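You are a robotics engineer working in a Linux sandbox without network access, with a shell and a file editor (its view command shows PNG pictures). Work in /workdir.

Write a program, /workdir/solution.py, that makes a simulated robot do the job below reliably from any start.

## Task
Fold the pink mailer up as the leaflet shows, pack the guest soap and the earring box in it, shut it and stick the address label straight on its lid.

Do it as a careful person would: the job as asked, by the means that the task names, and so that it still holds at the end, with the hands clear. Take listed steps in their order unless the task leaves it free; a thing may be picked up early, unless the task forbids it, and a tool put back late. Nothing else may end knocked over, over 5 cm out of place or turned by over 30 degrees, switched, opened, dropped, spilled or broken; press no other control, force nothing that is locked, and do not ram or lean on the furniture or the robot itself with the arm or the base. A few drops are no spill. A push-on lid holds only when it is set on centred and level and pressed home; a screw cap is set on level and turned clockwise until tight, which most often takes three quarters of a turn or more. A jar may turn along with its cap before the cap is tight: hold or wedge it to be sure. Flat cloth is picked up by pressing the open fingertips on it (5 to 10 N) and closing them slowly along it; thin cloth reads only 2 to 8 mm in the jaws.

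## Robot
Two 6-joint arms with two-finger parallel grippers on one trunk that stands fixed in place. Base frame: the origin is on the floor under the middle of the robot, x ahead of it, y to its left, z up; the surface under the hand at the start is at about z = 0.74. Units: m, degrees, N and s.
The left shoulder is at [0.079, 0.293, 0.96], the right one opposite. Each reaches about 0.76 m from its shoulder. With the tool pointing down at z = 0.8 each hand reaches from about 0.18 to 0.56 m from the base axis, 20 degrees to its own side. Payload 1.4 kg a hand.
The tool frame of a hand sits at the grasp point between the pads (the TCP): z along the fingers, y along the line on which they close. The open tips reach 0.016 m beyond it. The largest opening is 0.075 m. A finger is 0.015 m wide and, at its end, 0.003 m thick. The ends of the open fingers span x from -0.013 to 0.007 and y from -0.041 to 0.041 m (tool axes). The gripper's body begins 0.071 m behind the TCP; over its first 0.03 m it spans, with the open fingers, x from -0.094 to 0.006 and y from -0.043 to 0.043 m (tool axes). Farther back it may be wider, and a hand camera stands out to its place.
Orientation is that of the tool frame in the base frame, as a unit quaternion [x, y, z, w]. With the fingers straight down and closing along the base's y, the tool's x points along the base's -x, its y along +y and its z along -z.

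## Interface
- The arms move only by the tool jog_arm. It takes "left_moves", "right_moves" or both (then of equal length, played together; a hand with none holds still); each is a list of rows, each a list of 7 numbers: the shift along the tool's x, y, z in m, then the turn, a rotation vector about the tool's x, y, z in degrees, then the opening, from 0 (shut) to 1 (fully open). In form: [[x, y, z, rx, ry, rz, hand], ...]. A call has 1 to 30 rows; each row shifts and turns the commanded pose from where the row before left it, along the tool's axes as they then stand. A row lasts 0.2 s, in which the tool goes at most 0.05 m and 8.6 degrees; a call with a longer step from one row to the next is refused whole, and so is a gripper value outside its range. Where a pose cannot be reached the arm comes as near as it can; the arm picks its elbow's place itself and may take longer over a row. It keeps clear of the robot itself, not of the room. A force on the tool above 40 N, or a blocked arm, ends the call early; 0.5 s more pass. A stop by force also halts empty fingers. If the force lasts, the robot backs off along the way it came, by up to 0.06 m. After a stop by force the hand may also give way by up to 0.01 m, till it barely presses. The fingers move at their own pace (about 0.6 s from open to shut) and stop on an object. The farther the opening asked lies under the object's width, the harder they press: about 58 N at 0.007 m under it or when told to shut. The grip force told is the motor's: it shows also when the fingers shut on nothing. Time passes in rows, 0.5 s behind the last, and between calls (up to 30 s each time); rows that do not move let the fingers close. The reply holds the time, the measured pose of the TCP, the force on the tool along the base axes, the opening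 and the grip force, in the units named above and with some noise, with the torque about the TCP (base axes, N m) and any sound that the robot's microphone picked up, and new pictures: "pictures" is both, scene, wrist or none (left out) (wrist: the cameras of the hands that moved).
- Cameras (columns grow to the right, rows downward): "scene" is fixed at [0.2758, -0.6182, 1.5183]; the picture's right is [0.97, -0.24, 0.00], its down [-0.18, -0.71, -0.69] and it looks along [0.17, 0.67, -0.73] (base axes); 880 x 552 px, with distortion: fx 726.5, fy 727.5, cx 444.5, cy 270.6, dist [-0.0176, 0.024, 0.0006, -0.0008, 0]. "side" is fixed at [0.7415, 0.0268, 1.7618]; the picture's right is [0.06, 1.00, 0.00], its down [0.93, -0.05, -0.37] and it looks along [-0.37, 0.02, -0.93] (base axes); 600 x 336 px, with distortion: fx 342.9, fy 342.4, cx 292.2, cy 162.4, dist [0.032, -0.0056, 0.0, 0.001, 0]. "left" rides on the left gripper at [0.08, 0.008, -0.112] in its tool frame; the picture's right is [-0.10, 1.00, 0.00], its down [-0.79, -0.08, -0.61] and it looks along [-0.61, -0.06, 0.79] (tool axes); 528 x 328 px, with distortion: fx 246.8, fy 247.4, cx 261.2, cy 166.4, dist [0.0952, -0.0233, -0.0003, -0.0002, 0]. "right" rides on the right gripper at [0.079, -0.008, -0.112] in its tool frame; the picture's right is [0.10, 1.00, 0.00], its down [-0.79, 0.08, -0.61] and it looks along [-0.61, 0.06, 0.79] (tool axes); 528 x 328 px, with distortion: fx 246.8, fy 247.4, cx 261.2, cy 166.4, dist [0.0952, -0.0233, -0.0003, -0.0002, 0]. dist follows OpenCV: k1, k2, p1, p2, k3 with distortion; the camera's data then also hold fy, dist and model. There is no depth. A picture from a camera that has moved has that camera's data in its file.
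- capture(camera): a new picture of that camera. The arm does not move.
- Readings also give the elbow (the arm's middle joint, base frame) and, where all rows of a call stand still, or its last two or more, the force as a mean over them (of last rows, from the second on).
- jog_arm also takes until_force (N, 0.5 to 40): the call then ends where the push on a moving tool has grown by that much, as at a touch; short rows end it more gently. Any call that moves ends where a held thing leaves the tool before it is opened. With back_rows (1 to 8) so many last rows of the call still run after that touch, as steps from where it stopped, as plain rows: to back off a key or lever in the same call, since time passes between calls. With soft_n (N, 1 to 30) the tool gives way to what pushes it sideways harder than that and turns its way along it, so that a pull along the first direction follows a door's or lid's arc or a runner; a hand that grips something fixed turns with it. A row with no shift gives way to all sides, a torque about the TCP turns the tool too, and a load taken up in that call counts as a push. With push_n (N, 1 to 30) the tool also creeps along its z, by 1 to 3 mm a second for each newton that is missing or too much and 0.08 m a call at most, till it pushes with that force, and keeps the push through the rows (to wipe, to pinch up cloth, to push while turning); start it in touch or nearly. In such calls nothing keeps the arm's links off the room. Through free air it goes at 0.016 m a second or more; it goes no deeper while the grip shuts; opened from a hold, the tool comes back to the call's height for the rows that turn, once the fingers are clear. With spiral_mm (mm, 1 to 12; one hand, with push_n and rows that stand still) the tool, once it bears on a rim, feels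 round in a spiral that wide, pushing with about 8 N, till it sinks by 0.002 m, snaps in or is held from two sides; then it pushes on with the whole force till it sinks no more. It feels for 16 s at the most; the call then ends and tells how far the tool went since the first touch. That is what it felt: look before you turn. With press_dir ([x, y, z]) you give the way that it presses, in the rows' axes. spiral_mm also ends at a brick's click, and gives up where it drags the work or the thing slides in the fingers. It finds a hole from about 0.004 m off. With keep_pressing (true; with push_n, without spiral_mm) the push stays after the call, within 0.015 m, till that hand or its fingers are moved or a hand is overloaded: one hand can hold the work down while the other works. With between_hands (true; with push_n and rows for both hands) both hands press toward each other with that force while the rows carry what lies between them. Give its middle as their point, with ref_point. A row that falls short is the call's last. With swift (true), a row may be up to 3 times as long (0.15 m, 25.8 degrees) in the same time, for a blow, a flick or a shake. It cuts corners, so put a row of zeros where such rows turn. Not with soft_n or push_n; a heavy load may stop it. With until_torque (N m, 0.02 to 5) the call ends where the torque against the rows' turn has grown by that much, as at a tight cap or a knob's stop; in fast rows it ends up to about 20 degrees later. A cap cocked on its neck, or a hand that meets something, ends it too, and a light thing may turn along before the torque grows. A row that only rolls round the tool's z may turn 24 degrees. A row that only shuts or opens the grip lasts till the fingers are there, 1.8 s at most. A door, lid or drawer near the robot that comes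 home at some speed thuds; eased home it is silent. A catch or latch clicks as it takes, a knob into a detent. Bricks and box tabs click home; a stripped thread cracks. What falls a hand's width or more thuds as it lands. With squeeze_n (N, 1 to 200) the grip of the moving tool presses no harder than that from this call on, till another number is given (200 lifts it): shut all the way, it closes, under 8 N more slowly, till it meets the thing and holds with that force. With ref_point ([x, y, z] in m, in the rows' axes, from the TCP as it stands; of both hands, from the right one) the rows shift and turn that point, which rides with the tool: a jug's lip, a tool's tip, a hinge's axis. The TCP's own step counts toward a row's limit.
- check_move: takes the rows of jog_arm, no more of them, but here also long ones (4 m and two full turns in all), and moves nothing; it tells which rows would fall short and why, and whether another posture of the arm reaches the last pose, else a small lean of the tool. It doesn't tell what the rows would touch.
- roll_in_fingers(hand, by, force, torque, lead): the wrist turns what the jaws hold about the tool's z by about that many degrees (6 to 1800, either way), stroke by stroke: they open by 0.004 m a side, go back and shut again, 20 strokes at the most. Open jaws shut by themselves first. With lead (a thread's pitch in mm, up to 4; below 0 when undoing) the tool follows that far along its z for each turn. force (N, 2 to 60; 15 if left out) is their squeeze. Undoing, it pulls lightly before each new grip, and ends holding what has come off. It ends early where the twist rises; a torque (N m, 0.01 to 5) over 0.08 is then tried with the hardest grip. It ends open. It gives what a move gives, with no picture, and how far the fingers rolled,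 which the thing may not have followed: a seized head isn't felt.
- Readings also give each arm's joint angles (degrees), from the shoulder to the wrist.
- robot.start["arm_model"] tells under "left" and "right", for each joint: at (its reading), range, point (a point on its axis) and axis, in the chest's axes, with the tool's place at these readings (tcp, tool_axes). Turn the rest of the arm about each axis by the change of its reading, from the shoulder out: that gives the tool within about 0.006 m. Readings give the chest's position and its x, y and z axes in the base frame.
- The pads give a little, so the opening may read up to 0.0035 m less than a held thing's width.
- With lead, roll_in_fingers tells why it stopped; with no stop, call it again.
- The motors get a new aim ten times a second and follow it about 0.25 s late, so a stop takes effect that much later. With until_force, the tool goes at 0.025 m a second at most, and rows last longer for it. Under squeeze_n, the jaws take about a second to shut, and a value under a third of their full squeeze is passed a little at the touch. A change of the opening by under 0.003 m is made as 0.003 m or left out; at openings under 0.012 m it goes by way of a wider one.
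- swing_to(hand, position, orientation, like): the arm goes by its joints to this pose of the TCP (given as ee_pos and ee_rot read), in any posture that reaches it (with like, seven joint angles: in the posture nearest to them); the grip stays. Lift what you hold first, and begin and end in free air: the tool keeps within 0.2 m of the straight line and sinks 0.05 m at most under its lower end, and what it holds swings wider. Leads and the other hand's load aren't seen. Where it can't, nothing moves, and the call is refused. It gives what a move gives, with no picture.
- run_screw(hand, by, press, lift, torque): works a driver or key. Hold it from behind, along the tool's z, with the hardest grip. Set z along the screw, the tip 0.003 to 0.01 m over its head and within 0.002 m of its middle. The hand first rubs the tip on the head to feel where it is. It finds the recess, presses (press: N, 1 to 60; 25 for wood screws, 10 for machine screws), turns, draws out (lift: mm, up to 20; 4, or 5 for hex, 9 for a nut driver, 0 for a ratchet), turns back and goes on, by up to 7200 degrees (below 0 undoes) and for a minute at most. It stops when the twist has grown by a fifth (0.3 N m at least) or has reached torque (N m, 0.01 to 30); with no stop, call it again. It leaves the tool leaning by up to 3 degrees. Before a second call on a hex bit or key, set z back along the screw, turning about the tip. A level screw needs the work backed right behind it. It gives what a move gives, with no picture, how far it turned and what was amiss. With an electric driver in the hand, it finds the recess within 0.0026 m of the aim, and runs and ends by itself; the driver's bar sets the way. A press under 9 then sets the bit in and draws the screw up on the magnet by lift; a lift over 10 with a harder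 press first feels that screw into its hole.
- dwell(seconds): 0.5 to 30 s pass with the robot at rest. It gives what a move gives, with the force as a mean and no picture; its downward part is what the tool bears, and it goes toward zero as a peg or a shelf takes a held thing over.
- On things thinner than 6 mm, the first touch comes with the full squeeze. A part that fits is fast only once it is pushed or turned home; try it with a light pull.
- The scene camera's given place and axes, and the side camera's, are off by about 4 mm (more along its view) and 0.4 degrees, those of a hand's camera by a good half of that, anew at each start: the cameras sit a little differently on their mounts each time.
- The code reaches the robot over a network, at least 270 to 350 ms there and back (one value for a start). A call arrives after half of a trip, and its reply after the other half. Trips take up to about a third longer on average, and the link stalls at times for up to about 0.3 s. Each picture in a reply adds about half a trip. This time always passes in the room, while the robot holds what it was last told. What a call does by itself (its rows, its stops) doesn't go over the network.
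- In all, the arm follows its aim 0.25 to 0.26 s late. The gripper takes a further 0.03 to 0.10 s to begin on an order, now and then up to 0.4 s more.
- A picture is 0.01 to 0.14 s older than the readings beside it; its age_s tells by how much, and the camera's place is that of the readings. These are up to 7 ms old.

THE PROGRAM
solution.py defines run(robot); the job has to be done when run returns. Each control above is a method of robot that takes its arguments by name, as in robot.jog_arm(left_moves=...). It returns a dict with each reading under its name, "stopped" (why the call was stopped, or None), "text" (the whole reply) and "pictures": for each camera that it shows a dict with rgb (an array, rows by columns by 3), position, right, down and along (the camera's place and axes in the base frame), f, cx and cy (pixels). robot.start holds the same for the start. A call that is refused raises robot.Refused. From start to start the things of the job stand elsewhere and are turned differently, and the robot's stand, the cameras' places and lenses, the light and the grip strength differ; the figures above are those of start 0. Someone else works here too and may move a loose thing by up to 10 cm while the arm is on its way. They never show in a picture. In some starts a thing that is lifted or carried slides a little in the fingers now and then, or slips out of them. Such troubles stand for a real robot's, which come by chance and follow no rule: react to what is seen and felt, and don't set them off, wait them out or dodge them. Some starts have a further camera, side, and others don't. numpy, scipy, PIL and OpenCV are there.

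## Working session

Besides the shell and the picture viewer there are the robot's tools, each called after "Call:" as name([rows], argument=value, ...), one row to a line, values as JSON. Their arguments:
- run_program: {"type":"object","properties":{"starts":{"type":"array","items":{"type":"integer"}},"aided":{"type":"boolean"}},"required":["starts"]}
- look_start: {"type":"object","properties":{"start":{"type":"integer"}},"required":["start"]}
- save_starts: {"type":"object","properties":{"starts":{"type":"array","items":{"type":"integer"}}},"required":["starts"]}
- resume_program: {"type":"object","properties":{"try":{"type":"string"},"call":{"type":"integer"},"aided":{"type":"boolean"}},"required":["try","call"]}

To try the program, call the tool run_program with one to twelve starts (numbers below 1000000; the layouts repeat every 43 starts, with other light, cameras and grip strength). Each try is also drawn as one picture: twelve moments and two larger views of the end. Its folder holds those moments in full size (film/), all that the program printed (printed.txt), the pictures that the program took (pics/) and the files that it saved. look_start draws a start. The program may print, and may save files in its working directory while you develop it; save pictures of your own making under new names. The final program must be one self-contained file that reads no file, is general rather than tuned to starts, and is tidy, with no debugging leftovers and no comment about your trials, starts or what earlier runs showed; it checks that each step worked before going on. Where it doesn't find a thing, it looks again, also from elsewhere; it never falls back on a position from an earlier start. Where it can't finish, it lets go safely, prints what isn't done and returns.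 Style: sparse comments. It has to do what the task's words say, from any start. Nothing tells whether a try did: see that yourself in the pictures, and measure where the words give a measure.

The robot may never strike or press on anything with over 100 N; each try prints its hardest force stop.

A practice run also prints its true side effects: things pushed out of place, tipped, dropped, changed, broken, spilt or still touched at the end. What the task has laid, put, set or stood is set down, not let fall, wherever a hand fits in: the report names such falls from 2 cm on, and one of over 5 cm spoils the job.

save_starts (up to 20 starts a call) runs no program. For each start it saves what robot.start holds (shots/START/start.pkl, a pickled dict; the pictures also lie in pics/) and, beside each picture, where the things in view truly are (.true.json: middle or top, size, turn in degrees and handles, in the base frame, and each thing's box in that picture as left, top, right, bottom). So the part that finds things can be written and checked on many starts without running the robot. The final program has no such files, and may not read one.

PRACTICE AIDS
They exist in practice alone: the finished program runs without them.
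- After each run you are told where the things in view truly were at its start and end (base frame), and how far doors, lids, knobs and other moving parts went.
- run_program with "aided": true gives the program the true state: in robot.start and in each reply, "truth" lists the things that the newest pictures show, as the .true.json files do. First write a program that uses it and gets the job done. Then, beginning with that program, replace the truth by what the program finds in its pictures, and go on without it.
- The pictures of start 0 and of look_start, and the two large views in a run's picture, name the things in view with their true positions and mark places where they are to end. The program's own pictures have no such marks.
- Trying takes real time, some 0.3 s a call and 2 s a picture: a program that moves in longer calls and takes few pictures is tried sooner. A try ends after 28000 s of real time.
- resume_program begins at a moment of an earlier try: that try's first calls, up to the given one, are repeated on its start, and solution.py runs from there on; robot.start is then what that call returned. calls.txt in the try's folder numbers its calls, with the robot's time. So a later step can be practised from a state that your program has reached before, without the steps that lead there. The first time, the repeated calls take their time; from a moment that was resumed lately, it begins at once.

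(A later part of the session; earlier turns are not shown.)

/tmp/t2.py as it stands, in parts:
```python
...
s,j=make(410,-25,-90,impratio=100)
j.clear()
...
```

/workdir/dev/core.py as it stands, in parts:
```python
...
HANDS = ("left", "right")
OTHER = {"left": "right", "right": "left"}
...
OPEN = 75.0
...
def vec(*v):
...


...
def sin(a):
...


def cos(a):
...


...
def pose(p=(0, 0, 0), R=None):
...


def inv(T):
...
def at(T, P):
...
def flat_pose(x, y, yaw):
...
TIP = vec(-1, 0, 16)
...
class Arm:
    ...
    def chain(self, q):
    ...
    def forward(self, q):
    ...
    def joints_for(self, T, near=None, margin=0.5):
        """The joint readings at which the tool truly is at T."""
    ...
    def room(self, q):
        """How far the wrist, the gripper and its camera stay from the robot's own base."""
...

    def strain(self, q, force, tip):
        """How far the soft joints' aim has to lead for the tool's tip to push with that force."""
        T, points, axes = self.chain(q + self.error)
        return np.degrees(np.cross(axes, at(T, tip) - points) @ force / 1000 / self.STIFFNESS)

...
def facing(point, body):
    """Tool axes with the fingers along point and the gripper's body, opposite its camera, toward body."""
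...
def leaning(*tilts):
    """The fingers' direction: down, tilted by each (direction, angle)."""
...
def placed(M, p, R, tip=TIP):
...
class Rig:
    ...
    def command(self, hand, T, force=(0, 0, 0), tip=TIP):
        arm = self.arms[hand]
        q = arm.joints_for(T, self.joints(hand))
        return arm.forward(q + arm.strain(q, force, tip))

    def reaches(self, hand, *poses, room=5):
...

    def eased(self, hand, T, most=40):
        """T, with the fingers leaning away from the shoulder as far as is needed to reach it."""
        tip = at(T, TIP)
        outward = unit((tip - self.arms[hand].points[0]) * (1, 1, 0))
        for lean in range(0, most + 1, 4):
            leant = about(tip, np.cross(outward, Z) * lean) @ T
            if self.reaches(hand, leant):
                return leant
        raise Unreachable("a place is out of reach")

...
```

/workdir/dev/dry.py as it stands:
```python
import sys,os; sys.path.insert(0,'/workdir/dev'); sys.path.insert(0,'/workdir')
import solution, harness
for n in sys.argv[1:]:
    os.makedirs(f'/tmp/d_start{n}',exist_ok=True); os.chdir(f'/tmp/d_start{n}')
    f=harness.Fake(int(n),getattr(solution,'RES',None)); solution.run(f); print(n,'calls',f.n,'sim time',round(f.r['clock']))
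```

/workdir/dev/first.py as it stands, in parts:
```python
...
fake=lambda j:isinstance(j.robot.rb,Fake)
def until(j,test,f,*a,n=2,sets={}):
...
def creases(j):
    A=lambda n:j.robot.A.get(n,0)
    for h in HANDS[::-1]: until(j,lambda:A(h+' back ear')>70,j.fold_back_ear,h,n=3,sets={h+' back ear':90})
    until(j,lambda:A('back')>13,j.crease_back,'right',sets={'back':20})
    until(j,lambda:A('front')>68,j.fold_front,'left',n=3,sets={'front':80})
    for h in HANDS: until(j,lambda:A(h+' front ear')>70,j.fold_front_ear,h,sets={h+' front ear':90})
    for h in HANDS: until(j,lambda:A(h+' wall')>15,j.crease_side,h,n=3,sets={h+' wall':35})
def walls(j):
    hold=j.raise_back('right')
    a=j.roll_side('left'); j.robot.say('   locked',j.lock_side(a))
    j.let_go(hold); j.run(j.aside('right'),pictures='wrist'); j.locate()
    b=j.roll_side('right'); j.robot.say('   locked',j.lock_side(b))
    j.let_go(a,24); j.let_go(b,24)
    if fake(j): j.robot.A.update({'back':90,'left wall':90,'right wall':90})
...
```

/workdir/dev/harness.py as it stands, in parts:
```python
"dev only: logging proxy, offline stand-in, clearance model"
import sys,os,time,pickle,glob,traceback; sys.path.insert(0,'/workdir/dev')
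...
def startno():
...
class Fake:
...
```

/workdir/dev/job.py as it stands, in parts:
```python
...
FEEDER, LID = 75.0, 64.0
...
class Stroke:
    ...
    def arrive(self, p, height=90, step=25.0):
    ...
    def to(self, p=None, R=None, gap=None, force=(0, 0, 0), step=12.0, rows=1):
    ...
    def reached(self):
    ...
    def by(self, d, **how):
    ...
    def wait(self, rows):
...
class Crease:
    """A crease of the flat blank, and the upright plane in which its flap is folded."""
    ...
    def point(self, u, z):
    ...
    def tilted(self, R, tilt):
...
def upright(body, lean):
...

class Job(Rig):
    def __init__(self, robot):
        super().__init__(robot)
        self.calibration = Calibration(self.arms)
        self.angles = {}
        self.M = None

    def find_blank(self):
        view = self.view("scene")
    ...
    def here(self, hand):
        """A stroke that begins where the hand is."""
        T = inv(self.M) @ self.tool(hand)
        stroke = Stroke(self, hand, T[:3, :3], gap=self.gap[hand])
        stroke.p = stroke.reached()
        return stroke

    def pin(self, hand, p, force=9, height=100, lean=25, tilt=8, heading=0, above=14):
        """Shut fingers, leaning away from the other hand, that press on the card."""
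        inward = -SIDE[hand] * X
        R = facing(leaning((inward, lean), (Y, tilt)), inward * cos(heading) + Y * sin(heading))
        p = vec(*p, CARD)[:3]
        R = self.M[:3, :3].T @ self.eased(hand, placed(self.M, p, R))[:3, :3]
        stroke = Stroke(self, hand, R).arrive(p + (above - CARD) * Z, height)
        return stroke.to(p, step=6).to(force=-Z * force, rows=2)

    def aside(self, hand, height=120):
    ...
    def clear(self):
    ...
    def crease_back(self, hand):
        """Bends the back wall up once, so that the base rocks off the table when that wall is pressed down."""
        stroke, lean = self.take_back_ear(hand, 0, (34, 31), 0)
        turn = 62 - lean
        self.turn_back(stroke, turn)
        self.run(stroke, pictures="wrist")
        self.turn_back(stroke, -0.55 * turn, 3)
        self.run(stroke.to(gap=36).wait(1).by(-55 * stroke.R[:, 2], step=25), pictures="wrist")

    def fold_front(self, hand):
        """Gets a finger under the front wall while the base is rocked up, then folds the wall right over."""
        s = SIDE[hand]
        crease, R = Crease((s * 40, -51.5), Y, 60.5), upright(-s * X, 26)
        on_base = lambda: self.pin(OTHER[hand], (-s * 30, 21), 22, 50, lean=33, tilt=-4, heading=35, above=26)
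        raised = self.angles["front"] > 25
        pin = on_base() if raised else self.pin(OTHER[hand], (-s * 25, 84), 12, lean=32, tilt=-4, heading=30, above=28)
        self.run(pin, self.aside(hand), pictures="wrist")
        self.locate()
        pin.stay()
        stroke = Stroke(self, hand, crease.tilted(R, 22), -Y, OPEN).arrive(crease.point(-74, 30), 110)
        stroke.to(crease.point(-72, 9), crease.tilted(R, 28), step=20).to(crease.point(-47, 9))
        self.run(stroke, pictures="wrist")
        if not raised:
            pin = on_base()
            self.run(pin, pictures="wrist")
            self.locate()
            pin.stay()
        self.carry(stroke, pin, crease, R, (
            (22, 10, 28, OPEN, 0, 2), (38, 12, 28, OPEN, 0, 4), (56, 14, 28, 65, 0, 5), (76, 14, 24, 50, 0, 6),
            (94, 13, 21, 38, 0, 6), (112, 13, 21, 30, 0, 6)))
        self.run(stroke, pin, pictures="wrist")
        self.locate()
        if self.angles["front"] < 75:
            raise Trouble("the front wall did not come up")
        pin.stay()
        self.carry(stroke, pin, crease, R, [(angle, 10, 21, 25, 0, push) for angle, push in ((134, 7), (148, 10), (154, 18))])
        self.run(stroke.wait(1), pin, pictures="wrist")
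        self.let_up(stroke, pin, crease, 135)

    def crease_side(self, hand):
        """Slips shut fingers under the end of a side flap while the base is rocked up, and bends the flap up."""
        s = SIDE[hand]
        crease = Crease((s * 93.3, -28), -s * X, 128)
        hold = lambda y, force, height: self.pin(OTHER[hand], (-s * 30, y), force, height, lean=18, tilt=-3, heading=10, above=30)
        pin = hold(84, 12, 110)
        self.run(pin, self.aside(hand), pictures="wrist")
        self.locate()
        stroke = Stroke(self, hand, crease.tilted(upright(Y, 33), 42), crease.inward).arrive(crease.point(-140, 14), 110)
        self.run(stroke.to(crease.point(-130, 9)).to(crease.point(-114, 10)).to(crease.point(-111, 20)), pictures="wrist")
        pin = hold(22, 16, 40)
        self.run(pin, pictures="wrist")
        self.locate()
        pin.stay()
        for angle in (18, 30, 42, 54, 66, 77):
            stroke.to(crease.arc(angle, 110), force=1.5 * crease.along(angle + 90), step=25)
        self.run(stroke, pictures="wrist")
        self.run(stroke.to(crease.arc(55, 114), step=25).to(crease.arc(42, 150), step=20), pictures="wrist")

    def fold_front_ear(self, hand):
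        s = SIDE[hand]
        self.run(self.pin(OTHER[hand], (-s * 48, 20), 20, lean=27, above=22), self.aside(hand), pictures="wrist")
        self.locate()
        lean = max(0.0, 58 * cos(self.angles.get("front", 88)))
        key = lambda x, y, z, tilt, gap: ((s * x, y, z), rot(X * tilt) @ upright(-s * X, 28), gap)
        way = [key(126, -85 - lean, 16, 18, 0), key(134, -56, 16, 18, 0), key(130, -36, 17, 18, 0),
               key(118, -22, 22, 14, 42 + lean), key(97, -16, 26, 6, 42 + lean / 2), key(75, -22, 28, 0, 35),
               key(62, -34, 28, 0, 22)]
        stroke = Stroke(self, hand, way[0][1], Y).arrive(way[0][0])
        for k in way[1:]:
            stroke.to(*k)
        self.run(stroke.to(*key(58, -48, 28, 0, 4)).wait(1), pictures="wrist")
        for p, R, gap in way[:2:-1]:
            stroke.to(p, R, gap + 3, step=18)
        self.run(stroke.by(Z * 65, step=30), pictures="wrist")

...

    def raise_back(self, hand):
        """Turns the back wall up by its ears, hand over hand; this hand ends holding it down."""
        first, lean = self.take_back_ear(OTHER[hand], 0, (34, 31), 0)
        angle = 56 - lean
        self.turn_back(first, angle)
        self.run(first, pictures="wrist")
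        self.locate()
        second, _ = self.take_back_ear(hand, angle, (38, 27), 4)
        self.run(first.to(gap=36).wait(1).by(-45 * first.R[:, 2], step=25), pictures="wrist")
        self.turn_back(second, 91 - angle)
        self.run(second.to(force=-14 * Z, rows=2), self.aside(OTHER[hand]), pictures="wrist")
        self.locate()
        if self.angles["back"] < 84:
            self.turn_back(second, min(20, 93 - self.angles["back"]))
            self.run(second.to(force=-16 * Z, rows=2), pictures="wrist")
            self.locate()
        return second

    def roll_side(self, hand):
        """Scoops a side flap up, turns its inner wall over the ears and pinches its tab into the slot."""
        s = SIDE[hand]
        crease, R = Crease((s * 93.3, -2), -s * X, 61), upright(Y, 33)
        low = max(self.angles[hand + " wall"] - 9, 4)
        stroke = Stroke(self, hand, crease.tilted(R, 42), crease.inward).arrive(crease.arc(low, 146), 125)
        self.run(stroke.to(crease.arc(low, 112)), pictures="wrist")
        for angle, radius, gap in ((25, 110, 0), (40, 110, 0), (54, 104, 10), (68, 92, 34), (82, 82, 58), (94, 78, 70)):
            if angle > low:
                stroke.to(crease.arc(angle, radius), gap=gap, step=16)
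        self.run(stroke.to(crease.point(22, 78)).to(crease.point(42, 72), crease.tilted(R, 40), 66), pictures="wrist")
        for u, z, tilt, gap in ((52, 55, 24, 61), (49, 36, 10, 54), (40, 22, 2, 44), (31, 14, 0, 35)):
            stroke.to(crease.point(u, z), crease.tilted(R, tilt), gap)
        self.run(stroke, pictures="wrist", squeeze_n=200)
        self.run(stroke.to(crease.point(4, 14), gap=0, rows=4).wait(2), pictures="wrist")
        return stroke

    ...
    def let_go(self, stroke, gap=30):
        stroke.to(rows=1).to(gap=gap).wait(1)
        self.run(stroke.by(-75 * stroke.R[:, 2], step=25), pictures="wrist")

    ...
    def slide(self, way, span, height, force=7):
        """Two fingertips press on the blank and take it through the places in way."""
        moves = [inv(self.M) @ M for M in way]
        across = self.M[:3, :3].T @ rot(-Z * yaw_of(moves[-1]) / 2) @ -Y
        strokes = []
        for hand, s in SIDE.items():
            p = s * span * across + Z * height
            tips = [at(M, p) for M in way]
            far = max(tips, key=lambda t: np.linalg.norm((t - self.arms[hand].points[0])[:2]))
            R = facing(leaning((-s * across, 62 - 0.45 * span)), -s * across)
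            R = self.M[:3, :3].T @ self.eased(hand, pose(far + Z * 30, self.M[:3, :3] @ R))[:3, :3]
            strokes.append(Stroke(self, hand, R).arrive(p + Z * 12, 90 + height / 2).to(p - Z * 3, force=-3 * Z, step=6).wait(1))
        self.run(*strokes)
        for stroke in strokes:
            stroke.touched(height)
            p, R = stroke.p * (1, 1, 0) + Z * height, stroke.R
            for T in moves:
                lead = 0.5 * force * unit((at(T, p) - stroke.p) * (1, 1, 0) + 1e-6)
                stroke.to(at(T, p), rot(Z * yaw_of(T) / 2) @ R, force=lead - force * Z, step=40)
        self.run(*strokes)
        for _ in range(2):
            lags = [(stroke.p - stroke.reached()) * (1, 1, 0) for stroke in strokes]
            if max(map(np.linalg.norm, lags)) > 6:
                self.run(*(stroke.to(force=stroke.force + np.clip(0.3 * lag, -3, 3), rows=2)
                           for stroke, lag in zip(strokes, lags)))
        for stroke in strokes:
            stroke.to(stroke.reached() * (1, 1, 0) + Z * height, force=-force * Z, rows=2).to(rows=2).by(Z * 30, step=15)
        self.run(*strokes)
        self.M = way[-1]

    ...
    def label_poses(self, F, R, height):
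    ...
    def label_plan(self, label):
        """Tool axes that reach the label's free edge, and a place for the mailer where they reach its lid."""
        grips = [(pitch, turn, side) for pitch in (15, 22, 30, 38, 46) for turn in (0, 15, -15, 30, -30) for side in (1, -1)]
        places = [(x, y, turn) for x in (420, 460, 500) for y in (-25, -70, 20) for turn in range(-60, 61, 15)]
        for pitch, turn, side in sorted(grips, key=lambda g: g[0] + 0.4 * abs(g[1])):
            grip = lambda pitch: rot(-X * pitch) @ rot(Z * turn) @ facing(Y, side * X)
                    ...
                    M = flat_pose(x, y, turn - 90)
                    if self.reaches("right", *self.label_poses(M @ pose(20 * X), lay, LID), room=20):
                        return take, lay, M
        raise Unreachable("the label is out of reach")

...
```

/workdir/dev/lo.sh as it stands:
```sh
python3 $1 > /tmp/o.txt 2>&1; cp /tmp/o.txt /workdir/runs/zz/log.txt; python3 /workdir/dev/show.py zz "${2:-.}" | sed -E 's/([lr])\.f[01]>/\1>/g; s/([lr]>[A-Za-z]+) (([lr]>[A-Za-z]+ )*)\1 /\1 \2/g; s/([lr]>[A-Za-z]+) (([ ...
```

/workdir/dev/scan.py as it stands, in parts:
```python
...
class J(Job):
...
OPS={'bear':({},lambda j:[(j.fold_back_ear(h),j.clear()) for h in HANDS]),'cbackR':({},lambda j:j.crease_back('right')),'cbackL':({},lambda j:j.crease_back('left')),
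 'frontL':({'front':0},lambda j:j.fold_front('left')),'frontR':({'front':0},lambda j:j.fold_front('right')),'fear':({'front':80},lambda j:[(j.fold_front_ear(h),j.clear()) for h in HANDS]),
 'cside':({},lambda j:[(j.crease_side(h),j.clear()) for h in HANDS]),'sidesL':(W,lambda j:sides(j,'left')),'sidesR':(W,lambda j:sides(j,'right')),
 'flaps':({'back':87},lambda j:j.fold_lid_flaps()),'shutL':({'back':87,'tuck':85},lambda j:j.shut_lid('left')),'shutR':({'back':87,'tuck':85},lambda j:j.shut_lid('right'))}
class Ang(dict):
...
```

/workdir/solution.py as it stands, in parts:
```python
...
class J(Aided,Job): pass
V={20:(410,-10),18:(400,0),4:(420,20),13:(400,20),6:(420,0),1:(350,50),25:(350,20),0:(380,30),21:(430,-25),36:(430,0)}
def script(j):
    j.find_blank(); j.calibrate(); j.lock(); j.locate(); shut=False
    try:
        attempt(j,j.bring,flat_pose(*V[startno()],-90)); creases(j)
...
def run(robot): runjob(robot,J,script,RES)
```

```bash
cd /workdir; cat > /tmp/lim.py <<'E'
import sys; sys.path.insert(0,'/workdir/dev')
from scan import *
for op in sys.argv[1].split(','):
    f=Fake(20); f.warn=-999; j=J(f); j.M=flat_pose(*eval(sys.argv[2]),-90); j.angles=Ang(OPS[op][0]); j.clear(); f.trace=[]; tags={}
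    jog=f.jog_arm
    def g(**k):
        r=jog(**k); tags[f.n]=[f'{t.name}:{t.lineno}' for t in traceback.extract_stack() if t.filename.endswith('job.py') and t.name!='run'][-1]; return r
    f.jog_arm=g
    try: OPS[op][1](j)
    except Trouble as e: print(op,'TROUBLE',traceback.format_exc()[-600:])
    W={}
    for n,q,gap in f.trace:
        for h in HANDS:
            T,P,_=j.arms[h].chain(q[h]); parts=np.r_[P[3:],at(T,[(88,0,-124),(-72,24,-93),(-72,-24,-93)])]; d=np.linalg.norm(np.maximum(parts[:,[0,2]]-(180,863),0),axis=1)-(38,36,33,20,24,24)
            if d.min()<4: W[tags[n]]=min(W.get(tags[n],(99,)),(round(d.min()),h,['j4','j5','j6','cam','body','body'][d.argmin()],tuple(np.round(at(inv(j.M)@T,TIP)).astype(int).tolist())))
    for k,v in W.items(): print(op,k,v)
E
python3 /tmp/lim.py frontL,fear,cside,sidesL "(345,20)"
```

```text
frontL fold_front:270 (-16, 'left', 'body', (-35, -92, 29))
frontL fold_front:273 (-5, 'left', 'body', (-35, -67, 29))
fear fold_front_ear:319 (-11, 'left', 'body', (-121, -96, 18))
cside crease_side:297 (-20, 'left', 'cam', (-235, -23, 16))
cside crease_side:299 (-20, 'left', 'cam', (-206, -23, 22))
cside crease_side:304 (-20, 'left', 'cam', (-198, -23, 40))
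sidesL TROUBLE ~~~~~~~~~~^^^^^^^^^^^^^^^^^^^^^^^^^^^^^^^^^^^^^^^^^
  File "/workdir/dev/job.py", line 35, in arrive
    self.add(self.rig.rise(self.hand, TABLE + height, step))
             ~~~~~~~~~~~~~^^^^^^^^^^^^^^^^^^^^^^^^^^^^^^^^^
  File "/workdir/dev/core.py", line 594, in rise
    return self.route(hand, [self.eased(hand, pose(Z * lack) @ self.tool(hand))], step) if lack > 8 else []
                             ~~~~~~~~~~^^^^^^^^^^^^^^^^^^^^^^^^^^^^^^^^^^^^^^^^
  File "/workdir/dev/core.py", line 509, in eased
    raise Unreachable("a place is out of reach")
core.Unreachable: a place is out of reach

sidesL raise_back:346 (-9, 'left', 'cam', (-89, 12, 76))
```

```bash
cd /workdir; python3 - <<'E'
s=open('dev/core.py').read()
s=s.replace('''        """T, with the fingers leaning away from the shoulder as far as is needed to reach it."""''','''        """T, with the fingers leaning away from or toward the shoulder as far as is needed to reach it."""''')
s=s.replace("        for lean in range(0, most + 1, 4):\n            leant","        for lean in sorted(range(-most, most + 1, 4), key=lambda a: abs(a - 1)):\n            leant")
open('dev/core.py','w').write(s)
s=open('dev/job.py').read()
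s=s.replace('''crease.tilted(R, 22), -Y, OPEN).arrive(crease.point(-74, 30), 110)
        stroke.to(crease.point(-72, 9), crease.tilted(R, 28), step=20).to(crease.point(-47, 9))''','''crease.tilted(R, 16), -Y, OPEN).arrive(crease.point(-68, 30), 125)
        stroke.to(crease.point(-64, 9), crease.tilted(R, 20), step=20).to(crease.point(-44, 9), crease.tilted(R, 28))''')
s=s.replace("way = [key(126, -85 - lean, 16, 18, 0), key(134, -56, 16, 18, 0)","way = [key(126, -82 - lean, 16, 12, 0), key(134, -56, 16, 18, 0)")
s=s.replace("crease.tilted(upright(Y, 33), 42), crease.inward).arrive(crease.point(-140, 14), 110)","crease.tilted(upright(Y, 18), 42), crease.inward).arrive(crease.point(-140, 14), 110)")
s=s.replace("first.to(gap=36).wait(1).by(-45 * first.R[:, 2], step=25)","first.to(gap=36).wait(1).by(vec(0, -12, 50), step=25)")
s=s.replace("stroke.by(-75 * stroke.R[:, 2], step=25), pictures","stroke.by(vec(0, -16, 75), step=25), pictures")
s=s.replace("stroke.to(gap=36).wait(1).by(-55 * stroke.R[:, 2], step=25)","stroke.to(gap=36).wait(1).by(vec(0, -15, 55), step=25)")
s=s.replace('''        R = self.M[:3, :3].T @ self.eased(hand, placed(self.M, p, R))[:3, :3]
        stroke''','''        high = pose(Z * above) @ placed(self.M, p, R)
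        R = self.M[:3, :3].T @ self.eased(hand, high)[:3, :3]
        stroke''')
open('dev/job.py','w').write(s)
E
export OMP_NUM_THREADS=1; python3 /tmp/lim.py frontL,fear,cside,sidesL "(350,20)"; python3 dev/scan.py frontL,fear,cside,sidesL,sidesR "(352,380,410,450)" "(-60,0,50,100)" | grep -v "ok  *ok  *ok  *ok"; python3 dev/scan.py flaps,shutL,shutR "(380,410,440)" "(-60,-30,0,30)"
```

```text
frontL fold_front:271 (2, 'left', 'body', (-35, -81, 24))
frontL fold_front:274 (2, 'left', 'body', (-35, -64, 29))
cside crease_side:298 (-1, 'left', 'cam', (-234, -23, 15))
cside crease_side:300 (-1, 'left', 'cam', (-205, -23, 21))
cside crease_side:305 (-1, 'left', 'cam', (-196, -23, 39))
cside  -90 x352 26lefBAS        26lefBAS        26lefBAS        26lefBAS       
sidesL -90 x352 21lefBAS        21lefBAS        21lefBAS        21lefBAS       
sidesR -90 x352 21lefBAS        21lefBAS        21lefBAS        21lefBAS       
sidesR -90 x450 ok              ok              ok              U:take_back330 
flaps  -90 x380 ok              ok              ok              ok             
flaps  -90 x410 ok              ok              ok              ok             
flaps  -90 x440 ok              ok              ok              ok             
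shutL  -90 x380 ok              ok              ok              ok             
shutL  -90 x410 ok              ok              ok              ok             
shutL  -90 x440 U:shut_lid453   U:shut_lid453   ok              ok             
shutR  -90 x380 ok              ok              ok              ok             
shutR  -90 x410 ok              ok              ok              ok             
shutR  -90 x440 ok              ok              ok              U:shut_lid453  Traceback (most recent call last):
  File "/tmp/lim.py", line 9, in <module>
    try: OPS[op][1](j)
         ~~~~~~~~~~^^^
  File "/workdir/dev/scan.py", line 13, in <lambda>
    'cside':({},lambda j:[(j.crease_side(h),j.clear()) for h in HANDS]),'sidesL':(W,lambda j:sides(j,'left')),'sidesR':(W,lambda j:sides(j,'right')),
                                                                                             ~~~~~^^^^^^^^^^
  File "/workdir/dev/scan.py", line 9, in sides
    hold=j.raise_back(OTHER[first]); a=j.roll_side(first); j.let_go(hold); j.run(j.aside(OTHER[first])); b=j.roll_side(OTHER[first]); j.let_go(a,24); j.let_go(b,24)
                                                                           ~~~~~^^^^^^^^^^^^^^^^^^^^^^^
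  File "/workdir/dev/job.py", line 155, in run
    return self.play(paths, gaps, **options)
           ~~~~~~~~~^^^^^^^^^^^^^^^^^^^^^^^^
  File "/workdir/dev/core.py", line 532, in play
    self.reply = self.robot.jog_arm(**rows, pictures=pictures if done + row == count else "none", **options)
                 ~~~~~~~~~~~~~~~~~~^^^^^^^^^^^^^^^^^^^^^^^^^^^^^^^^^^^^^^^^^^^^^^^^^^^^^^^^^^^^^^^^^^^^^^^^^
  File "/tmp/lim.py", line 7, in g
    r=jog(**k); tags[f.n]=[f'{t.name}:{t.lineno}' for t in traceback.extract_stack() if t.filename.endswith('job.py') and t.name!='run'][-1]; return r
                          ~~~~~~~~~~~~~~~~~~~~~~~~~~~~~~~~~~~~~~~~~~~~~~~~~~~~~~~~~~~~~~~~~~~~~~~~~~~~~~~~~~~~~~~~~~~~~~~~~~~~~~~~~~~~~~^^^^
IndexError: list index out of range
```

```bash
cd /workdir; python3 - <<'E'
s=open('dev/first.py').read()
s=s.replace("    j.let_go(a,24); j.let_go(b,24)\n","""    shift=at(inv(j.M),(408,np.clip(j.M[1,3],-10,15),TABLE))*(1,1,0)
    if np.linalg.norm(shift)>18:
        j.run(*(k.to(k.p+shift,force=-3*Z) for k in (a,b)),pictures='wrist')
    j.let_go(a,24); j.let_go(b,24)
    if fake(j): j.M=j.M@pose(shift)
""")
s=s.replace("    until(j,lambda:A('front')>68,","    if fake(j): j.fold_front=lambda h:0\n    until(j,lambda:A('front')>68,")
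open('dev/first.py','w').write(s)
s=open('solution.py').read()
s=s.replace("1:(350,50),25:(350,20)","1:(358,50),25:(358,20)")
open('solution.py','w').write(s)
E
export OMP_NUM_THREADS=1; for n in 20 18 13 6 1 25 0 4 21 36; do python3 dev/dry.py $n | sed 's/clearance//' | tr '\n' ';' | cut -c1-500; echo; grep -E 'TROUBLE|END' /tmp/d_start$n/log.txt | cut -c1-200; done
```

```text
call 66  (7, 'left', 'BASE', 0);call 67  (18, 'left', 'BASE', 0);call 68  (18, 'left', 'BASE', 0);call 69  (18, 'left', 'BASE', 0);call 70  (18, 'left', 'BASE', 0);call 71  (18, 'left', 'BASE', 0);call 72  (18, 'left', 'BASE', 0);call 73  (18, 'left', 'BASE', 0);call 74  (18, 'left', 'BASE', 0);call 75  (18, 'left', 'BASE', 0);call 76  (18, 'left', 'BASE', 0);call 77  (5, 'right', 'BASE', 0);call 78  (16, 'right', 'BASE', 0);call 79  (17, 'right', 'BASE', 6);20 calls 147 sim time 456;

TROUBLE carry a pose is out of reach
call 66  (5, 'left', 'BASE', 0);call 67  (8, 'left', 'BASE', 0);call 68  (8, 'left', 'BASE', 0);call 69  (8, 'left', 'BASE', 0);call 70  (8, 'left', 'BASE', 0);call 71  (8, 'left', 'BASE', 0);call 72  (8, 'left', 'BASE', 0);call 73  (8, 'left', 'BASE', 0);call 74  (8, 'left', 'BASE', 0);call 75  (8, 'left', 'BASE', 0);call 76  (8, 'left', 'BASE', 0);call 77  (5, 'right', 'BASE', 0);call 78  (8, 'right', 'BASE', 0);call 79  (9, 'right', 'BASE', 6);call 140  (-17, 'finger', 'j4', 11);call 141  (7,

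call 66  (5, 'left', 'BASE', 0);call 67  (6, 'left', 'BASE', 0);call 68  (6, 'left', 'BASE', 0);call 69  (6, 'left', 'BASE', 0);call 70  (6, 'left', 'BASE', 0);call 71  (6, 'left', 'BASE', 0);call 72  (6, 'left', 'BASE', 0);call 73  (6, 'left', 'BASE', 0);call 74  (6, 'left', 'BASE', 0);call 75  (6, 'left', 'BASE', 0);call 76  (6, 'left', 'BASE', 0);call 77  (5, 'right', 'BASE', 0);call 78  (7, 'left', 'BASE', 6);call 79  (10, 'right', 'BASE', 6);call 142  (26, 'finger', 'body', 6);13 calls 152 

call 67  (14, 'left', 'BASE', 0);call 68  (26, 'left', 'BASE', 0);call 69  (26, 'left', 'BASE', 0);call 70  (26, 'left', 'BASE', 0);call 71  (26, 'left', 'BASE', 0);call 72  (26, 'left', 'BASE', 0);call 73  (26, 'left', 'BASE', 0);call 74  (26, 'left', 'BASE', 0);call 75  (26, 'left', 'BASE', 0);call 76  (26, 'left', 'BASE', 0);call 77  (26, 'left', 'BASE', 0);call 78  (14, 'right', 'BASE', 0);call 79  (25, 'left', 'BASE', 7);call 80  (25, 'left', 'BASE', 0);6 calls 153 sim time 475;

call 57  (10, 'right', 'BASE', 11);call 58  (10, 'right', 'BASE', 0);call 59  (10, 'right', 'BASE', 0);call 60  (10, 'right', 'BASE', 0);call 61  (10, 'right', 'BASE', 0);call 62  (10, 'right', 'BASE', 0);call 63  (8, 'left', 'BASE', 1);call 64  (5, 'left', 'BASE', 0);call 65  (5, 'left', 'BASE', 0);call 66  (5, 'left', 'BASE', 0);call 67  (5, 'left', 'BASE', 0);call 68  (5, 'left', 'BASE', 0);call 69  (5, 'left', 'BASE', 0);call 70  (5, 'left', 'BASE', 0);call 71  (5, 'left', 'BASE', 0);call 72

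call 57  (9, 'right', 'BASE', 13);call 58  (9, 'right', 'BASE', 0);call 59  (9, 'right', 'BASE', 0);call 60  (9, 'right', 'BASE', 0);call 61  (9, 'right', 'BASE', 0);call 62  (9, 'right', 'BASE', 0);call 63  (9, 'left', 'BASE', 1);call 64  (5, 'left', 'BASE', 1);call 65  (5, 'left', 'BASE', 0);call 66  (5, 'left', 'BASE', 0);call 67  (5, 'left', 'BASE', 0);call 68  (5, 'left', 'BASE', 0);call 69  (5, 'left', 'BASE', 0);call 70  (5, 'left', 'BASE', 0);call 71  (5, 'left', 'BASE', 0);call 72  (5, 

call 57  (30, 'right', 'BASE', 13);call 58  (30, 'right', 'BASE', 0);call 59  (30, 'right', 'BASE', 0);call 60  (30, 'right', 'BASE', 0);call 61  (30, 'right', 'BASE', 0);call 62  (30, 'right', 'BASE', 0);call 63  (30, 'left', 'BASE', 1);call 64  (23, 'left', 'BASE', 1);call 65  (19, 'left', 'BASE', 1);call 66  (5, 'left', 'BASE', 0);call 67  (5, 'left', 'BASE', 0);call 68  (5, 'left', 'BASE', 0);call 69  (5, 'left', 'BASE', 0);call 70  (5, 'left', 'BASE', 0);call 71  (5, 'left', 'BASE', 0);call

call 67  (12, 'left', 'BASE', 0);call 68  (24, 'left', 'BASE', 0);call 69  (24, 'left', 'BASE', 0);call 70  (24, 'left', 'BASE', 0);call 71  (24, 'left', 'BASE', 0);call 72  (24, 'left', 'BASE', 0);call 73  (24, 'left', 'BASE', 0);call 74  (24, 'left', 'BASE', 0);call 75  (24, 'left', 'BASE', 0);call 76  (24, 'left', 'BASE', 0);call 77  (24, 'left', 'BASE', 0);call 78  (16, 'right', 'BASE', 0);call 79  (24, 'left', 'BASE', 7);call 80  (24, 'left', 'BASE', 0);call 143  (26, 'finger', 'body', 7);4

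call 76  (26, 'left', 'BASE', 0);call 87  (21, 'right', 'BASE', 1);call 88  (21, 'right', 'BASE', 2);call 89  (15, 'left', 'BASE', 7);call 90  (13, 'right', 'BASE', 6);21 calls 163 sim time 509;

36 calls 33 sim time 75;

TROUBLE bring a pose is out of reach ['bring:522', 'slide:495', 'arrive:38', 'cross:600']
TROUBLE fold_back_ear a flap is out of reach ['fold_back_ear:232', 'stance:196']
TROUBLE fold_back_ear a flap is out of reach ['fold_back_ear:232', 'stance:196']
TROUBLE crease_back a place is out of reach ['crease_back:252', 'take_back_ear:330', 'arrive:38', 'cross:598']
TROUBLE fold_front_ear a place is out of reach ['fold_front_ear:310', 'pin:170', 'eased:509']
TROUBLE fold_front_ear a place is out of reach ['fold_front_ear:310', 'pin:170', 'eased:509']
TROUBLE crease_side a place is out of reach ['crease_side:294', '<lambda>:293', 'pin:170', 'eased:509']
TROUBLE crease_side a place is out of reach ['crease_side:294', '<lambda>:293', 'pin:170', 'eased:509']
TROUBLE walls a place is out of reach ['walls:31', 'raise_back:341', 'take_back_ear:330', 'arrive:38']
```

```bash
cd /workdir; python3 - <<'E'
s=open('dev/core.py').read()
s=s.replace('''        return arm.forward(q + arm.strain(q, force, tip))
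''','''        lead = arm.strain(q, force, tip)
        while abs(lead).max() > 0.5 and arm.room(q + lead) < 3:
            lead *= 0.85
        return arm.forward(q + lead)
''')
open('dev/core.py','w').write(s)
s=open('dev/job.py').read()
s=s.replace("crease, R = Crease((s * 93.3, -2), -s * X, 61), upright(Y, 33)","crease, R = Crease((s * 93.3, -13), -s * X, 61), upright(Y, 27)")
s=s.replace("tips = [at(M, p) for M in way]","tips = [at(M, p) for M in (self.M, *way)]")
s=s.replace("self.eased(hand, pose(far + Z * 30, self.M[:3, :3] @ R))[:3, :3]","self.eased(hand, placed(np.eye(4), far + Z * 30, self.M[:3, :3] @ R))[:3, :3]")
s=s.replace("        stroke.p = stroke.reached()\n        self.run(stroke.to(force=-12","        stroke.p = np.clip(stroke.reached(), stroke.p - 10, stroke.p + 10)\n        self.run(stroke.to(force=-12")
open('dev/job.py','w').write(s)
E
export OMP_NUM_THREADS=1; for n in 20 18 1 0 21 36; do python3 dev/dry.py $n | grep -vE "\((2[5-9]|3.), '[a-z]*', 'BASE" | sed 's/clearance//' | tr '\n' ';' | cut -c1-500; echo; grep -E 'TROUBLE|END' /tmp/d_start$n/log.txt | cut -c1-200; done;  sh dev/lo.sh /tmp/t2.py | tail -n 24
```

```text
20 calls 147 sim time 455;

TROUBLE carry a pose is out of reach
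call 140  (-17, 'finger', 'j4', 11);call 141  (7, 'finger', 'j4', 0);call 142  (11, 'finger', 'j4', 0);call 143  (8, 'tip', 'body', 0);call 145  (28, 'upper', 'fore', 4);call 146  (15, 'upper', 'j4', 2);18 calls 150 sim time 470;

call 67  (18, 'right', 'BASE', 7);call 68  (19, 'right', 'BASE', 0);call 140  (0, 'finger', 'body', 9);call 141  (16, 'finger', 'body', 0);call 142  (19, 'finger', 'j4', 0);call 143  (11, 'tip', 'body', 0);call 144  (19, 'cam', 'body', 1);call 145  (24, 'cam', 'body', 0);call 148  (31, 'body', 'finger', 25);call 149  (30, 'j4', 'body', 2);1 calls 150 sim time 467;

0 calls 153 sim time 474;

21 calls 163 sim time 508;

call 154  (26, 'finger', 'body', 8);36 calls 164 sim time 509;

45 158s take_back_ear:331 l[-89 85 33] F[0 0 0] w2 M(1,0,-0,t22)  l>LBE 
46 165s raise_back:344 l[-90 51 44] F[0 1 2] w2 M(-0,-16,-0)  l>LBE B=37
47 166s raise_back:344 l[-89 47 46] F[0 0 2] w2 M(0,-18,-1)  l>LBE B=39
48 170s take_back_ear:331 r[90 56 49] F[-10 -1 -1] w2 M(-0,-2,0)  l>LBE r>RBE B=36
49 173s raise_back:347 l[-86 42 101] F[0 0 0] w36 M(-1,-9,0,t3)  l>LBE r>RBE B=31
50 178s raise_back:349 l[-193 -81 140] F[0 0 0] w75 r[89 26 42] F[0 -2 10] w2 M(2,-21,3)  r>RBE NEAR (28, 'right', 'BASE', 20) B=67 RBE=92
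51 181s raise_back:353 r[85 21 40] F[1 -1 13] w2 M(-4,-11,1,t1)  r>RBE r>RFE NEAR (5, 'right', 'BASE', 5) B=83
52 185s roll_side:363 l[-199 -9 43] F[0 0 0] w-2 M(1,1,-1)  r>RBE r>RFE NEAR (5, 'right', 'BASE', 0) RBE=90
53 189s roll_side:367 l[-78 -9 54] F[-1 0 1] w66 M(2,1,-1)  l>LI r>RBE r>RFE NEAR (5, 'right', 'BASE', 0) LI=25 LT=61 LW=86
54 193s roll_side:370 l[-78 -6 19] F[0 1 2] w35 M(2,1,-1)  l>LW l>LI r>RBE r>RFE NEAR (5, 'right', 'BASE', 0) LI=73 LT=80 LW=88
55 195s roll_side:371 l[-89 -7 17] F[-1 0 2] w8 M(1,0,-1) !! heard: click  l>LW l>LI r>RBE r>RFE NEAR (5, 'right', 'BASE', 0) F=82 LI=91 LT=90 LW=90
56 197s lock_side:385 l[-89 -7 17] F[2 -1 4] w8 M(1,0,-1)  l>LW l>LI r>RBE r>RFE NEAR (5, 'right', 'BASE', 0) 
True
57 199s let_go:390 r[87 0 106] F[0 0 0] w30 M(2,-0,-1)  l>LW l>LI r>RBE r>RFE NEAR (5, 'right', 'BASE', 0) 
58 203s M(2,-0,-1)  l>LW l>LI NEAR (5, 'right', 'BASE', 0) 
59 207s roll_side:363 r[200 -9 41] F[0 0 0] w-2 M(-0,0,0)  l>LW l>LI NEAR (5, 'right', 'BASE', 12) 
60 212s roll_side:367 r[77 -8 55] F[1 0 1] w66 M(-1,0,0)  l>LW l>LI r>RI NEAR (5, 'right', 'BASE', 0) RI=25 RT=57 RW=88
61 216s roll_side:370 r[77 -6 18] F[0 0 2] w35 M(-1,1,0)  l>LW l>LI r>RI r>RW NEAR (5, 'right', 'BASE', 0) RI=69 RT=84
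62 218s roll_side:371 r[89 -7 16] F[-1 0 0] w8 M(-1,0,0) !! heard: click  l>LW l>LI r>RI r>RW NEAR (5, 'right', 'BASE', 0) RI=91 RT=90 RW=90
63 220s lock_side:385 r[89 -7 16] F[-1 0 3] w8 M(-1,0,0)  l>LW l>LI r>RI r>RW NEAR (5, 'right', 'BASE', 0) 
True
64 222s let_go:390 l[-97 -22 91] F[0 0 0] w20 M(-2,1,0)  l>LW l>LI r>RI r>RW NEAR (5, 'right', 'BASE', 0) 
65 225s let_go:390 r[98 -23 90] F[0 0 0] w20 M(6,1,-0)  r>RI r>RW NEAR (5, 'right', 'BASE', 0) 
66 228s clear:181 l[-197 -72 140] F[0 0 0] w75 M(6,1,-0) 
```

```bash
cd /workdir; cat > /tmp/dbg.py <<'E'
import sys; sys.path.insert(0,'/workdir/dev')
from scan import *
f=Fake(20); j=J(f); j.M=flat_pose(410,-25,-90); arm=j.arms['right']
for lean,F in ((39,0),(39,14),(59,0),(59,8),(59,16)):
    T=placed(j.M,(88,21,40),upright(Y,lean)); q=arm.joints_for(T); lead=arm.strain(q,-F*Z,TIP); C,P,_=arm.chain(q+lead)
    print(lean,F,q,lead,at(C,TIP),'cam',at(C,(88,0,-124)),'j4',P[3],arm.room(q+lead))
E
python3 /tmp/dbg.py
```

```text
39 0 [ 32.8  25.8 126.1  -6.1 110.   26.7] [0. 0. 0. 0. 0. 0.] [ 431. -113.  780.] cam [ 273.7 -113.   832.8] j4 [ 314.7 -135.6 1009.9] 73.72787808765617
39 14 [ 32.8  25.8 126.1  -6.1 110.   26.7] [ 0.   0.8  0.7  5.2 -2.1 -0. ] [ 403.3 -123.2  761.3] cam [ 253.1 -123.7  831.9] j4 [ 313.2 -136.6 1003.9] 53.137054498368826
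59 0 [ 38.3  29.4 142.6 -44.6 122.1  22.1] [0. 0. 0. 0. 0. 0.] [ 431. -113.  780.] cam [ 265.2 -113.   775.8] j4 [ 250.7 -149.5  955.7] 65.15816130512928
59 8 [ 38.3  29.4 142.6 -44.6 122.1  22.1] [ 0.   0.4  0.4  4.4 -1.7 -0. ] [ 414.9 -119.7  761.8] cam [ 249.3 -123.2  771.5] j4 [ 249.4 -150.5  953.4] 49.34675482800816
59 16 [ 38.3  29.4 142.6 -44.6 122.1  22.1] [ 0.   0.9  0.8  8.8 -3.3 -0. ] [ 397.5 -127.3  745. ] cam [ 233.4 -133.5  768.9] j4 [ 248.1 -151.6  951.1] 33.445174125144405
```

```bash
cd /workdir; python3 - <<'E'
s=open('dev/core.py').read()
s=s.replace('''    def strain(self, q, force, tip):''','''    def hull(self, q):
        """Balls (centres, radii) that cover the hand and the forearm."""
        T, points, _ = self.chain(q)
        hand = np.array([(-1, 0, 12, 6), (-12, 0, -20, 18), (-18, 0, -55, 28), (-55, 0, -60, 24), (88, 0, -124, 20),
                         (40, 0, -124, 10), (-43, 0, -120, 33), *((x, y, -93, 24) for x in (-16, -72) for y in (-24, 24))])
        links = [a + s * (b - a) for a, b in zip(points[2:], points[3:]) for s in (0.25, 0.5, 0.75, 1)]
        return np.r_[at(T, hand[:, :3]), links], np.r_[hand[:, 3], [37] * len(links)]

    def strain(self, q, force, tip):''')
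s=s.replace('''    def eased(self, hand, T, most=40):''','''    def apart(self, left, right):
        """The clearance between the arms with their tools at these poses."""
        (a, ra), (b, rb) = (self.arms[h].hull(self.arms[h].joints_for(T)) for h, T in zip(HANDS, (left, right)))
        return (np.linalg.norm(a[:, None] - b, axis=2) - ra[:, None] - rb).min()

    def eased(self, hand, T, most=40):''')
open('dev/core.py','w').write(s)
s=open('dev/job.py').read()
s=s.replace('''                    if self.reaches("right", *self.label_poses(M @ pose(20 * X), lay, LID), room=20):
                        return''','''                    poses, pin = self.label_poses(M @ pose(20 * X), lay, LID), placed(M, (-8, 22, LID), LABEL_PIN)
                    if self.reaches("right", *poses, room=20) and self.reaches("left", pin, pose(Z * 40) @ pin) \\
                            and min(self.apart(pin, T) for T in poses[:2]) > 36:
                        return''')
s=s.replace("class Job(Rig):","LABEL_PIN = facing(leaning((X, 30), (Y, -5)), X * cos(25) + Y * sin(25))\n\n\nclass Job(Rig):")
s=s.replace('''    def raise_back(self, hand):''','''    def raise_back(self, hand, goal):''')
s=s.replace('''        self.run(second.to(force=-14 * Z, rows=2), self.aside(OTHER[hand]), pictures="wrist")
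''','''        shift = at(inv(self.M), goal[:3, 3]) * (1, 1, 0)
        self.run(second.by(shift, force=-5 * Z).to(force=-14 * Z, rows=2), self.aside(OTHER[hand]), pictures="wrist")
''')
open('dev/job.py','w').write(s)
s=open('dev/first.py').read()
s=s.replace("hold=j.raise_back('right')","hold=j.raise_back('right',flat_pose(max(j.work[0],388),j.work[1],-90))")
open('dev/first.py','w').write(s)
s=open('dev/scan.py').read()
s=s.replace("j.raise_back(OTHER[first])","j.raise_back(OTHER[first],j.M)")
open('dev/scan.py','w').write(s)
s=open('solution.py').read()
s=s.replace("shut=False\n","shut=False; j.work=V[startno()]\n")
open('solution.py','w').write(s)
E
sed -i "s/j.raise_back('right')/j.raise_back('right',flat_pose(410,-25,-90))/" /tmp/t2.py
export OMP_NUM_THREADS=1; for n in 20 18 13 1 25 0 4 6; do python3 dev/dry.py $n | grep -vE "\((2[5-9]|3.), '[a-z]*', 'BASE" | sed 's/clearance//' | tr '\n' ';' | cut -c1-400; echo; grep -E 'TROUBLE|END|plan' /tmp/d_start$n/log.txt | cut -c1-200; done;  sh dev/lo.sh /tmp/t2.py | tail -n 20 | head -12
```

```text
call 145  (13, 'j4', 'body', 4);20 calls 147 sim time 455;

TROUBLE carry a pose is out of reach
   plan [ 0.   9.7 -2.6] [-10.   0.   0.] [420. -25.] -45
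call 142  (14, 'j4', 'body', 6);18 calls 144 sim time 459;

   plan [ 5.   8.  -3.2] [-8.7  4.6 -1.9] [460. -25.] -60
call 144  (13, 'j4', 'body', 4);13 calls 146 sim time 461;

   plan [ 0.   9.3 -3.7] [-10.   0.   0.] [420. -25.] -45
1 calls 118 sim time 379;

TROUBLE label the label is out of reach ['label:80', 'label_plan:549']
call 66  (24, 'left', 'BASE', 0);call 67  (24, 'left', 'BASE', 0);call 68  (24, 'left', 'BASE', 0);call 69  (24, 'left', 'BASE', 0);call 70  (24, 'left', 'BASE', 0);call 71  (24, 'left', 'BASE', 0);call 72  (24, 'left', 'BASE', 0);call 73  (24, 'left', 'BASE', 0);call 74  (24, 'left', 'BASE', 0);call 75  (24, 'left', 'BASE', 0);call 76  (24, 'left', 'BASE', 0);call 77  (24, 'left', 'BASE', 0);call

   plan [ 0.   9.7 -2.6] [-10.   0.   0.] [420. -25.] -45
call 151  (13, 'j4', 'body', 4);0 calls 153 sim time 473;

   plan [ 0.   9.7 -2.6] [-10.   0.   0.] [420. -25.] -45
call 147  (27, 'body', 'finger', 27);call 148  (19, 'body', 'finger', 3);4 calls 150 sim time 466;

   plan [ 2.6  9.3 -2.5] [-9.7  2.5 -0.7] [460. -25.] -75
call 151  (13, 'j4', 'body', 4);6 calls 153 sim time 474;

   plan [ 0.   9.7 -2.6] [-10.   0.   0.] [420. -25.] -45
53 191s roll_side:371 l[-84 -10 49] F[-3 0 0] w66 M(16,-10,6)  l>LT l>LW l>LI r>RBE r>RFE B=79 LI=12 LT=40 LW=46 RBE=100
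54 194s roll_side:374 l[-92 -13 20] F[-6 -4 19] w39 M(32,-14,7)  l>LI l>LT l>LW l>LBE l.palm>LI r>RBE r>RFE B=76 LBE=68 LI=29 LT=55 LW=38 RBE=104
55 196s roll_side:375 l[-94 -11 21] F[-4 -7 22] w35 M(32,-14,6)  l>LI l>LT l>LW l>LBE l.palm>LI r>RBE B=73 LBE=64 LI=27
56 198s lock_side:386 l[-97 -11 15] F[-4 1 14] w38 M(32,-14,6)  l>LI l>LT l>LW l>LBE l.palm>LI r>RBE LBE=60 LI=29 LT=61 LW=31
57 200s lock_side:386 l[-97 -11 15] F[-4 1 21] w38 M(32,-14,6)  l>LI l>LT l>LBE l>LW l.palm>LI r>RBE LT=63
58 202s lock_side:386 l[-98 -12 14] F[-5 1 27] w39 M(32,-14,6)  l>LI l>LT l>LBE l>LW l.palm>LI r>RBE LI=27 LT=65
59 204s lock_side:386 l[-98 -12 14] F[-5 2 29] w39 M(32,-14,6)  l>LI l>LT l>LBE l>LW l.palm>LI r>RBE 
60 205s lock_side:389 l[-98 -11 15] F[-4 -2 20] w35 M(32,-14,6)  l>LI l>LT l>LW l>LBE l.palm>LI r>RBE B=71 LBE=57 LT=62
False
61 208s let_go:394 r[82 48 125] F[0 0 0] w30 M(39,-15,3,t1)  l>LI l>LT l>LW l>LBE l.palm>LI r>RBE B=40 LBE=64 LI=29 LT=56 LW=33 RBE=90
62 211s M(40,-17,1,t1)  l>LI l>LT l>LW l.palm>LI LI=25
63 216s roll_side:367 r[200 -9 42] F[0 0 0] w-2 M(0,-0,-0)  l>LI l>LT l>LW l.palm>LI NEAR (26, 'right', 'BASE', 12) LI=23
```

```bash
cd /workdir; python3 dev/show.py zz | tail -n 29 | head -10
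```

```text
44 154s clear:184 l[-192 -83 140] F[0 0 0] w75 M(-0,5,0,t22) !! hits: l.f0>base l.f1>base 
45 158s take_back_ear:334 l[-89 85 33] F[0 0 0] w2 M(1,0,-0,t22) !! hits: l.f0>LBE l.f1>LBE 
46 165s raise_back:347 l[-90 51 44] F[0 1 2] w2 M(-0,-16,-0) !! hits: l.f0>LBE l.f1>LBE B=37
47 166s raise_back:347 l[-89 47 46] F[0 0 2] w2 M(0,-18,-1) !! hits: l.f0>LBE l.f1>LBE B=39
48 170s take_back_ear:334 r[90 56 49] F[-10 -1 -1] w2 M(-0,-2,0) !! hits: l.f0>LBE l.f1>LBE r.f0>RBE r.f1>RBE B=36
49 173s raise_back:350 l[-86 42 101] F[0 0 0] w36 M(-1,-9,0,t3) !! hits: l.f0>LBE l.f1>LBE r.f0>RBE r.f1>RBE B=31
50 179s raise_back:353 l[-193 -81 140] F[0 0 0] w75 r[84 74 42] F[0 -4 19] w2 M(-3,27,2) !! hits: r.f0>RBE r.f1>RBE B=67 RBE=92
51 183s raise_back:357 r[82 54 38] F[-1 2 6] w2 M(-6,19,3) !! hits: r.f0>RBE r.f1>RBE B=83
52 187s roll_side:367 l[-200 -9 43] F[0 0 0] w-2 M(2,-3,1) !! hits: r.f0>RBE r.f1>RBE r.f1>RFE B=81
53 191s roll_side:371 l[-84 -10 49] F[-3 0 0] w66 M(16,-10,6) !! hits: l.f0>LT l.f0>LW l.f1>LI r.f0>RBE r.f1>RBE r.f1>RFE B=79 LI=12 LT=40 LW=46 RBE=100
```

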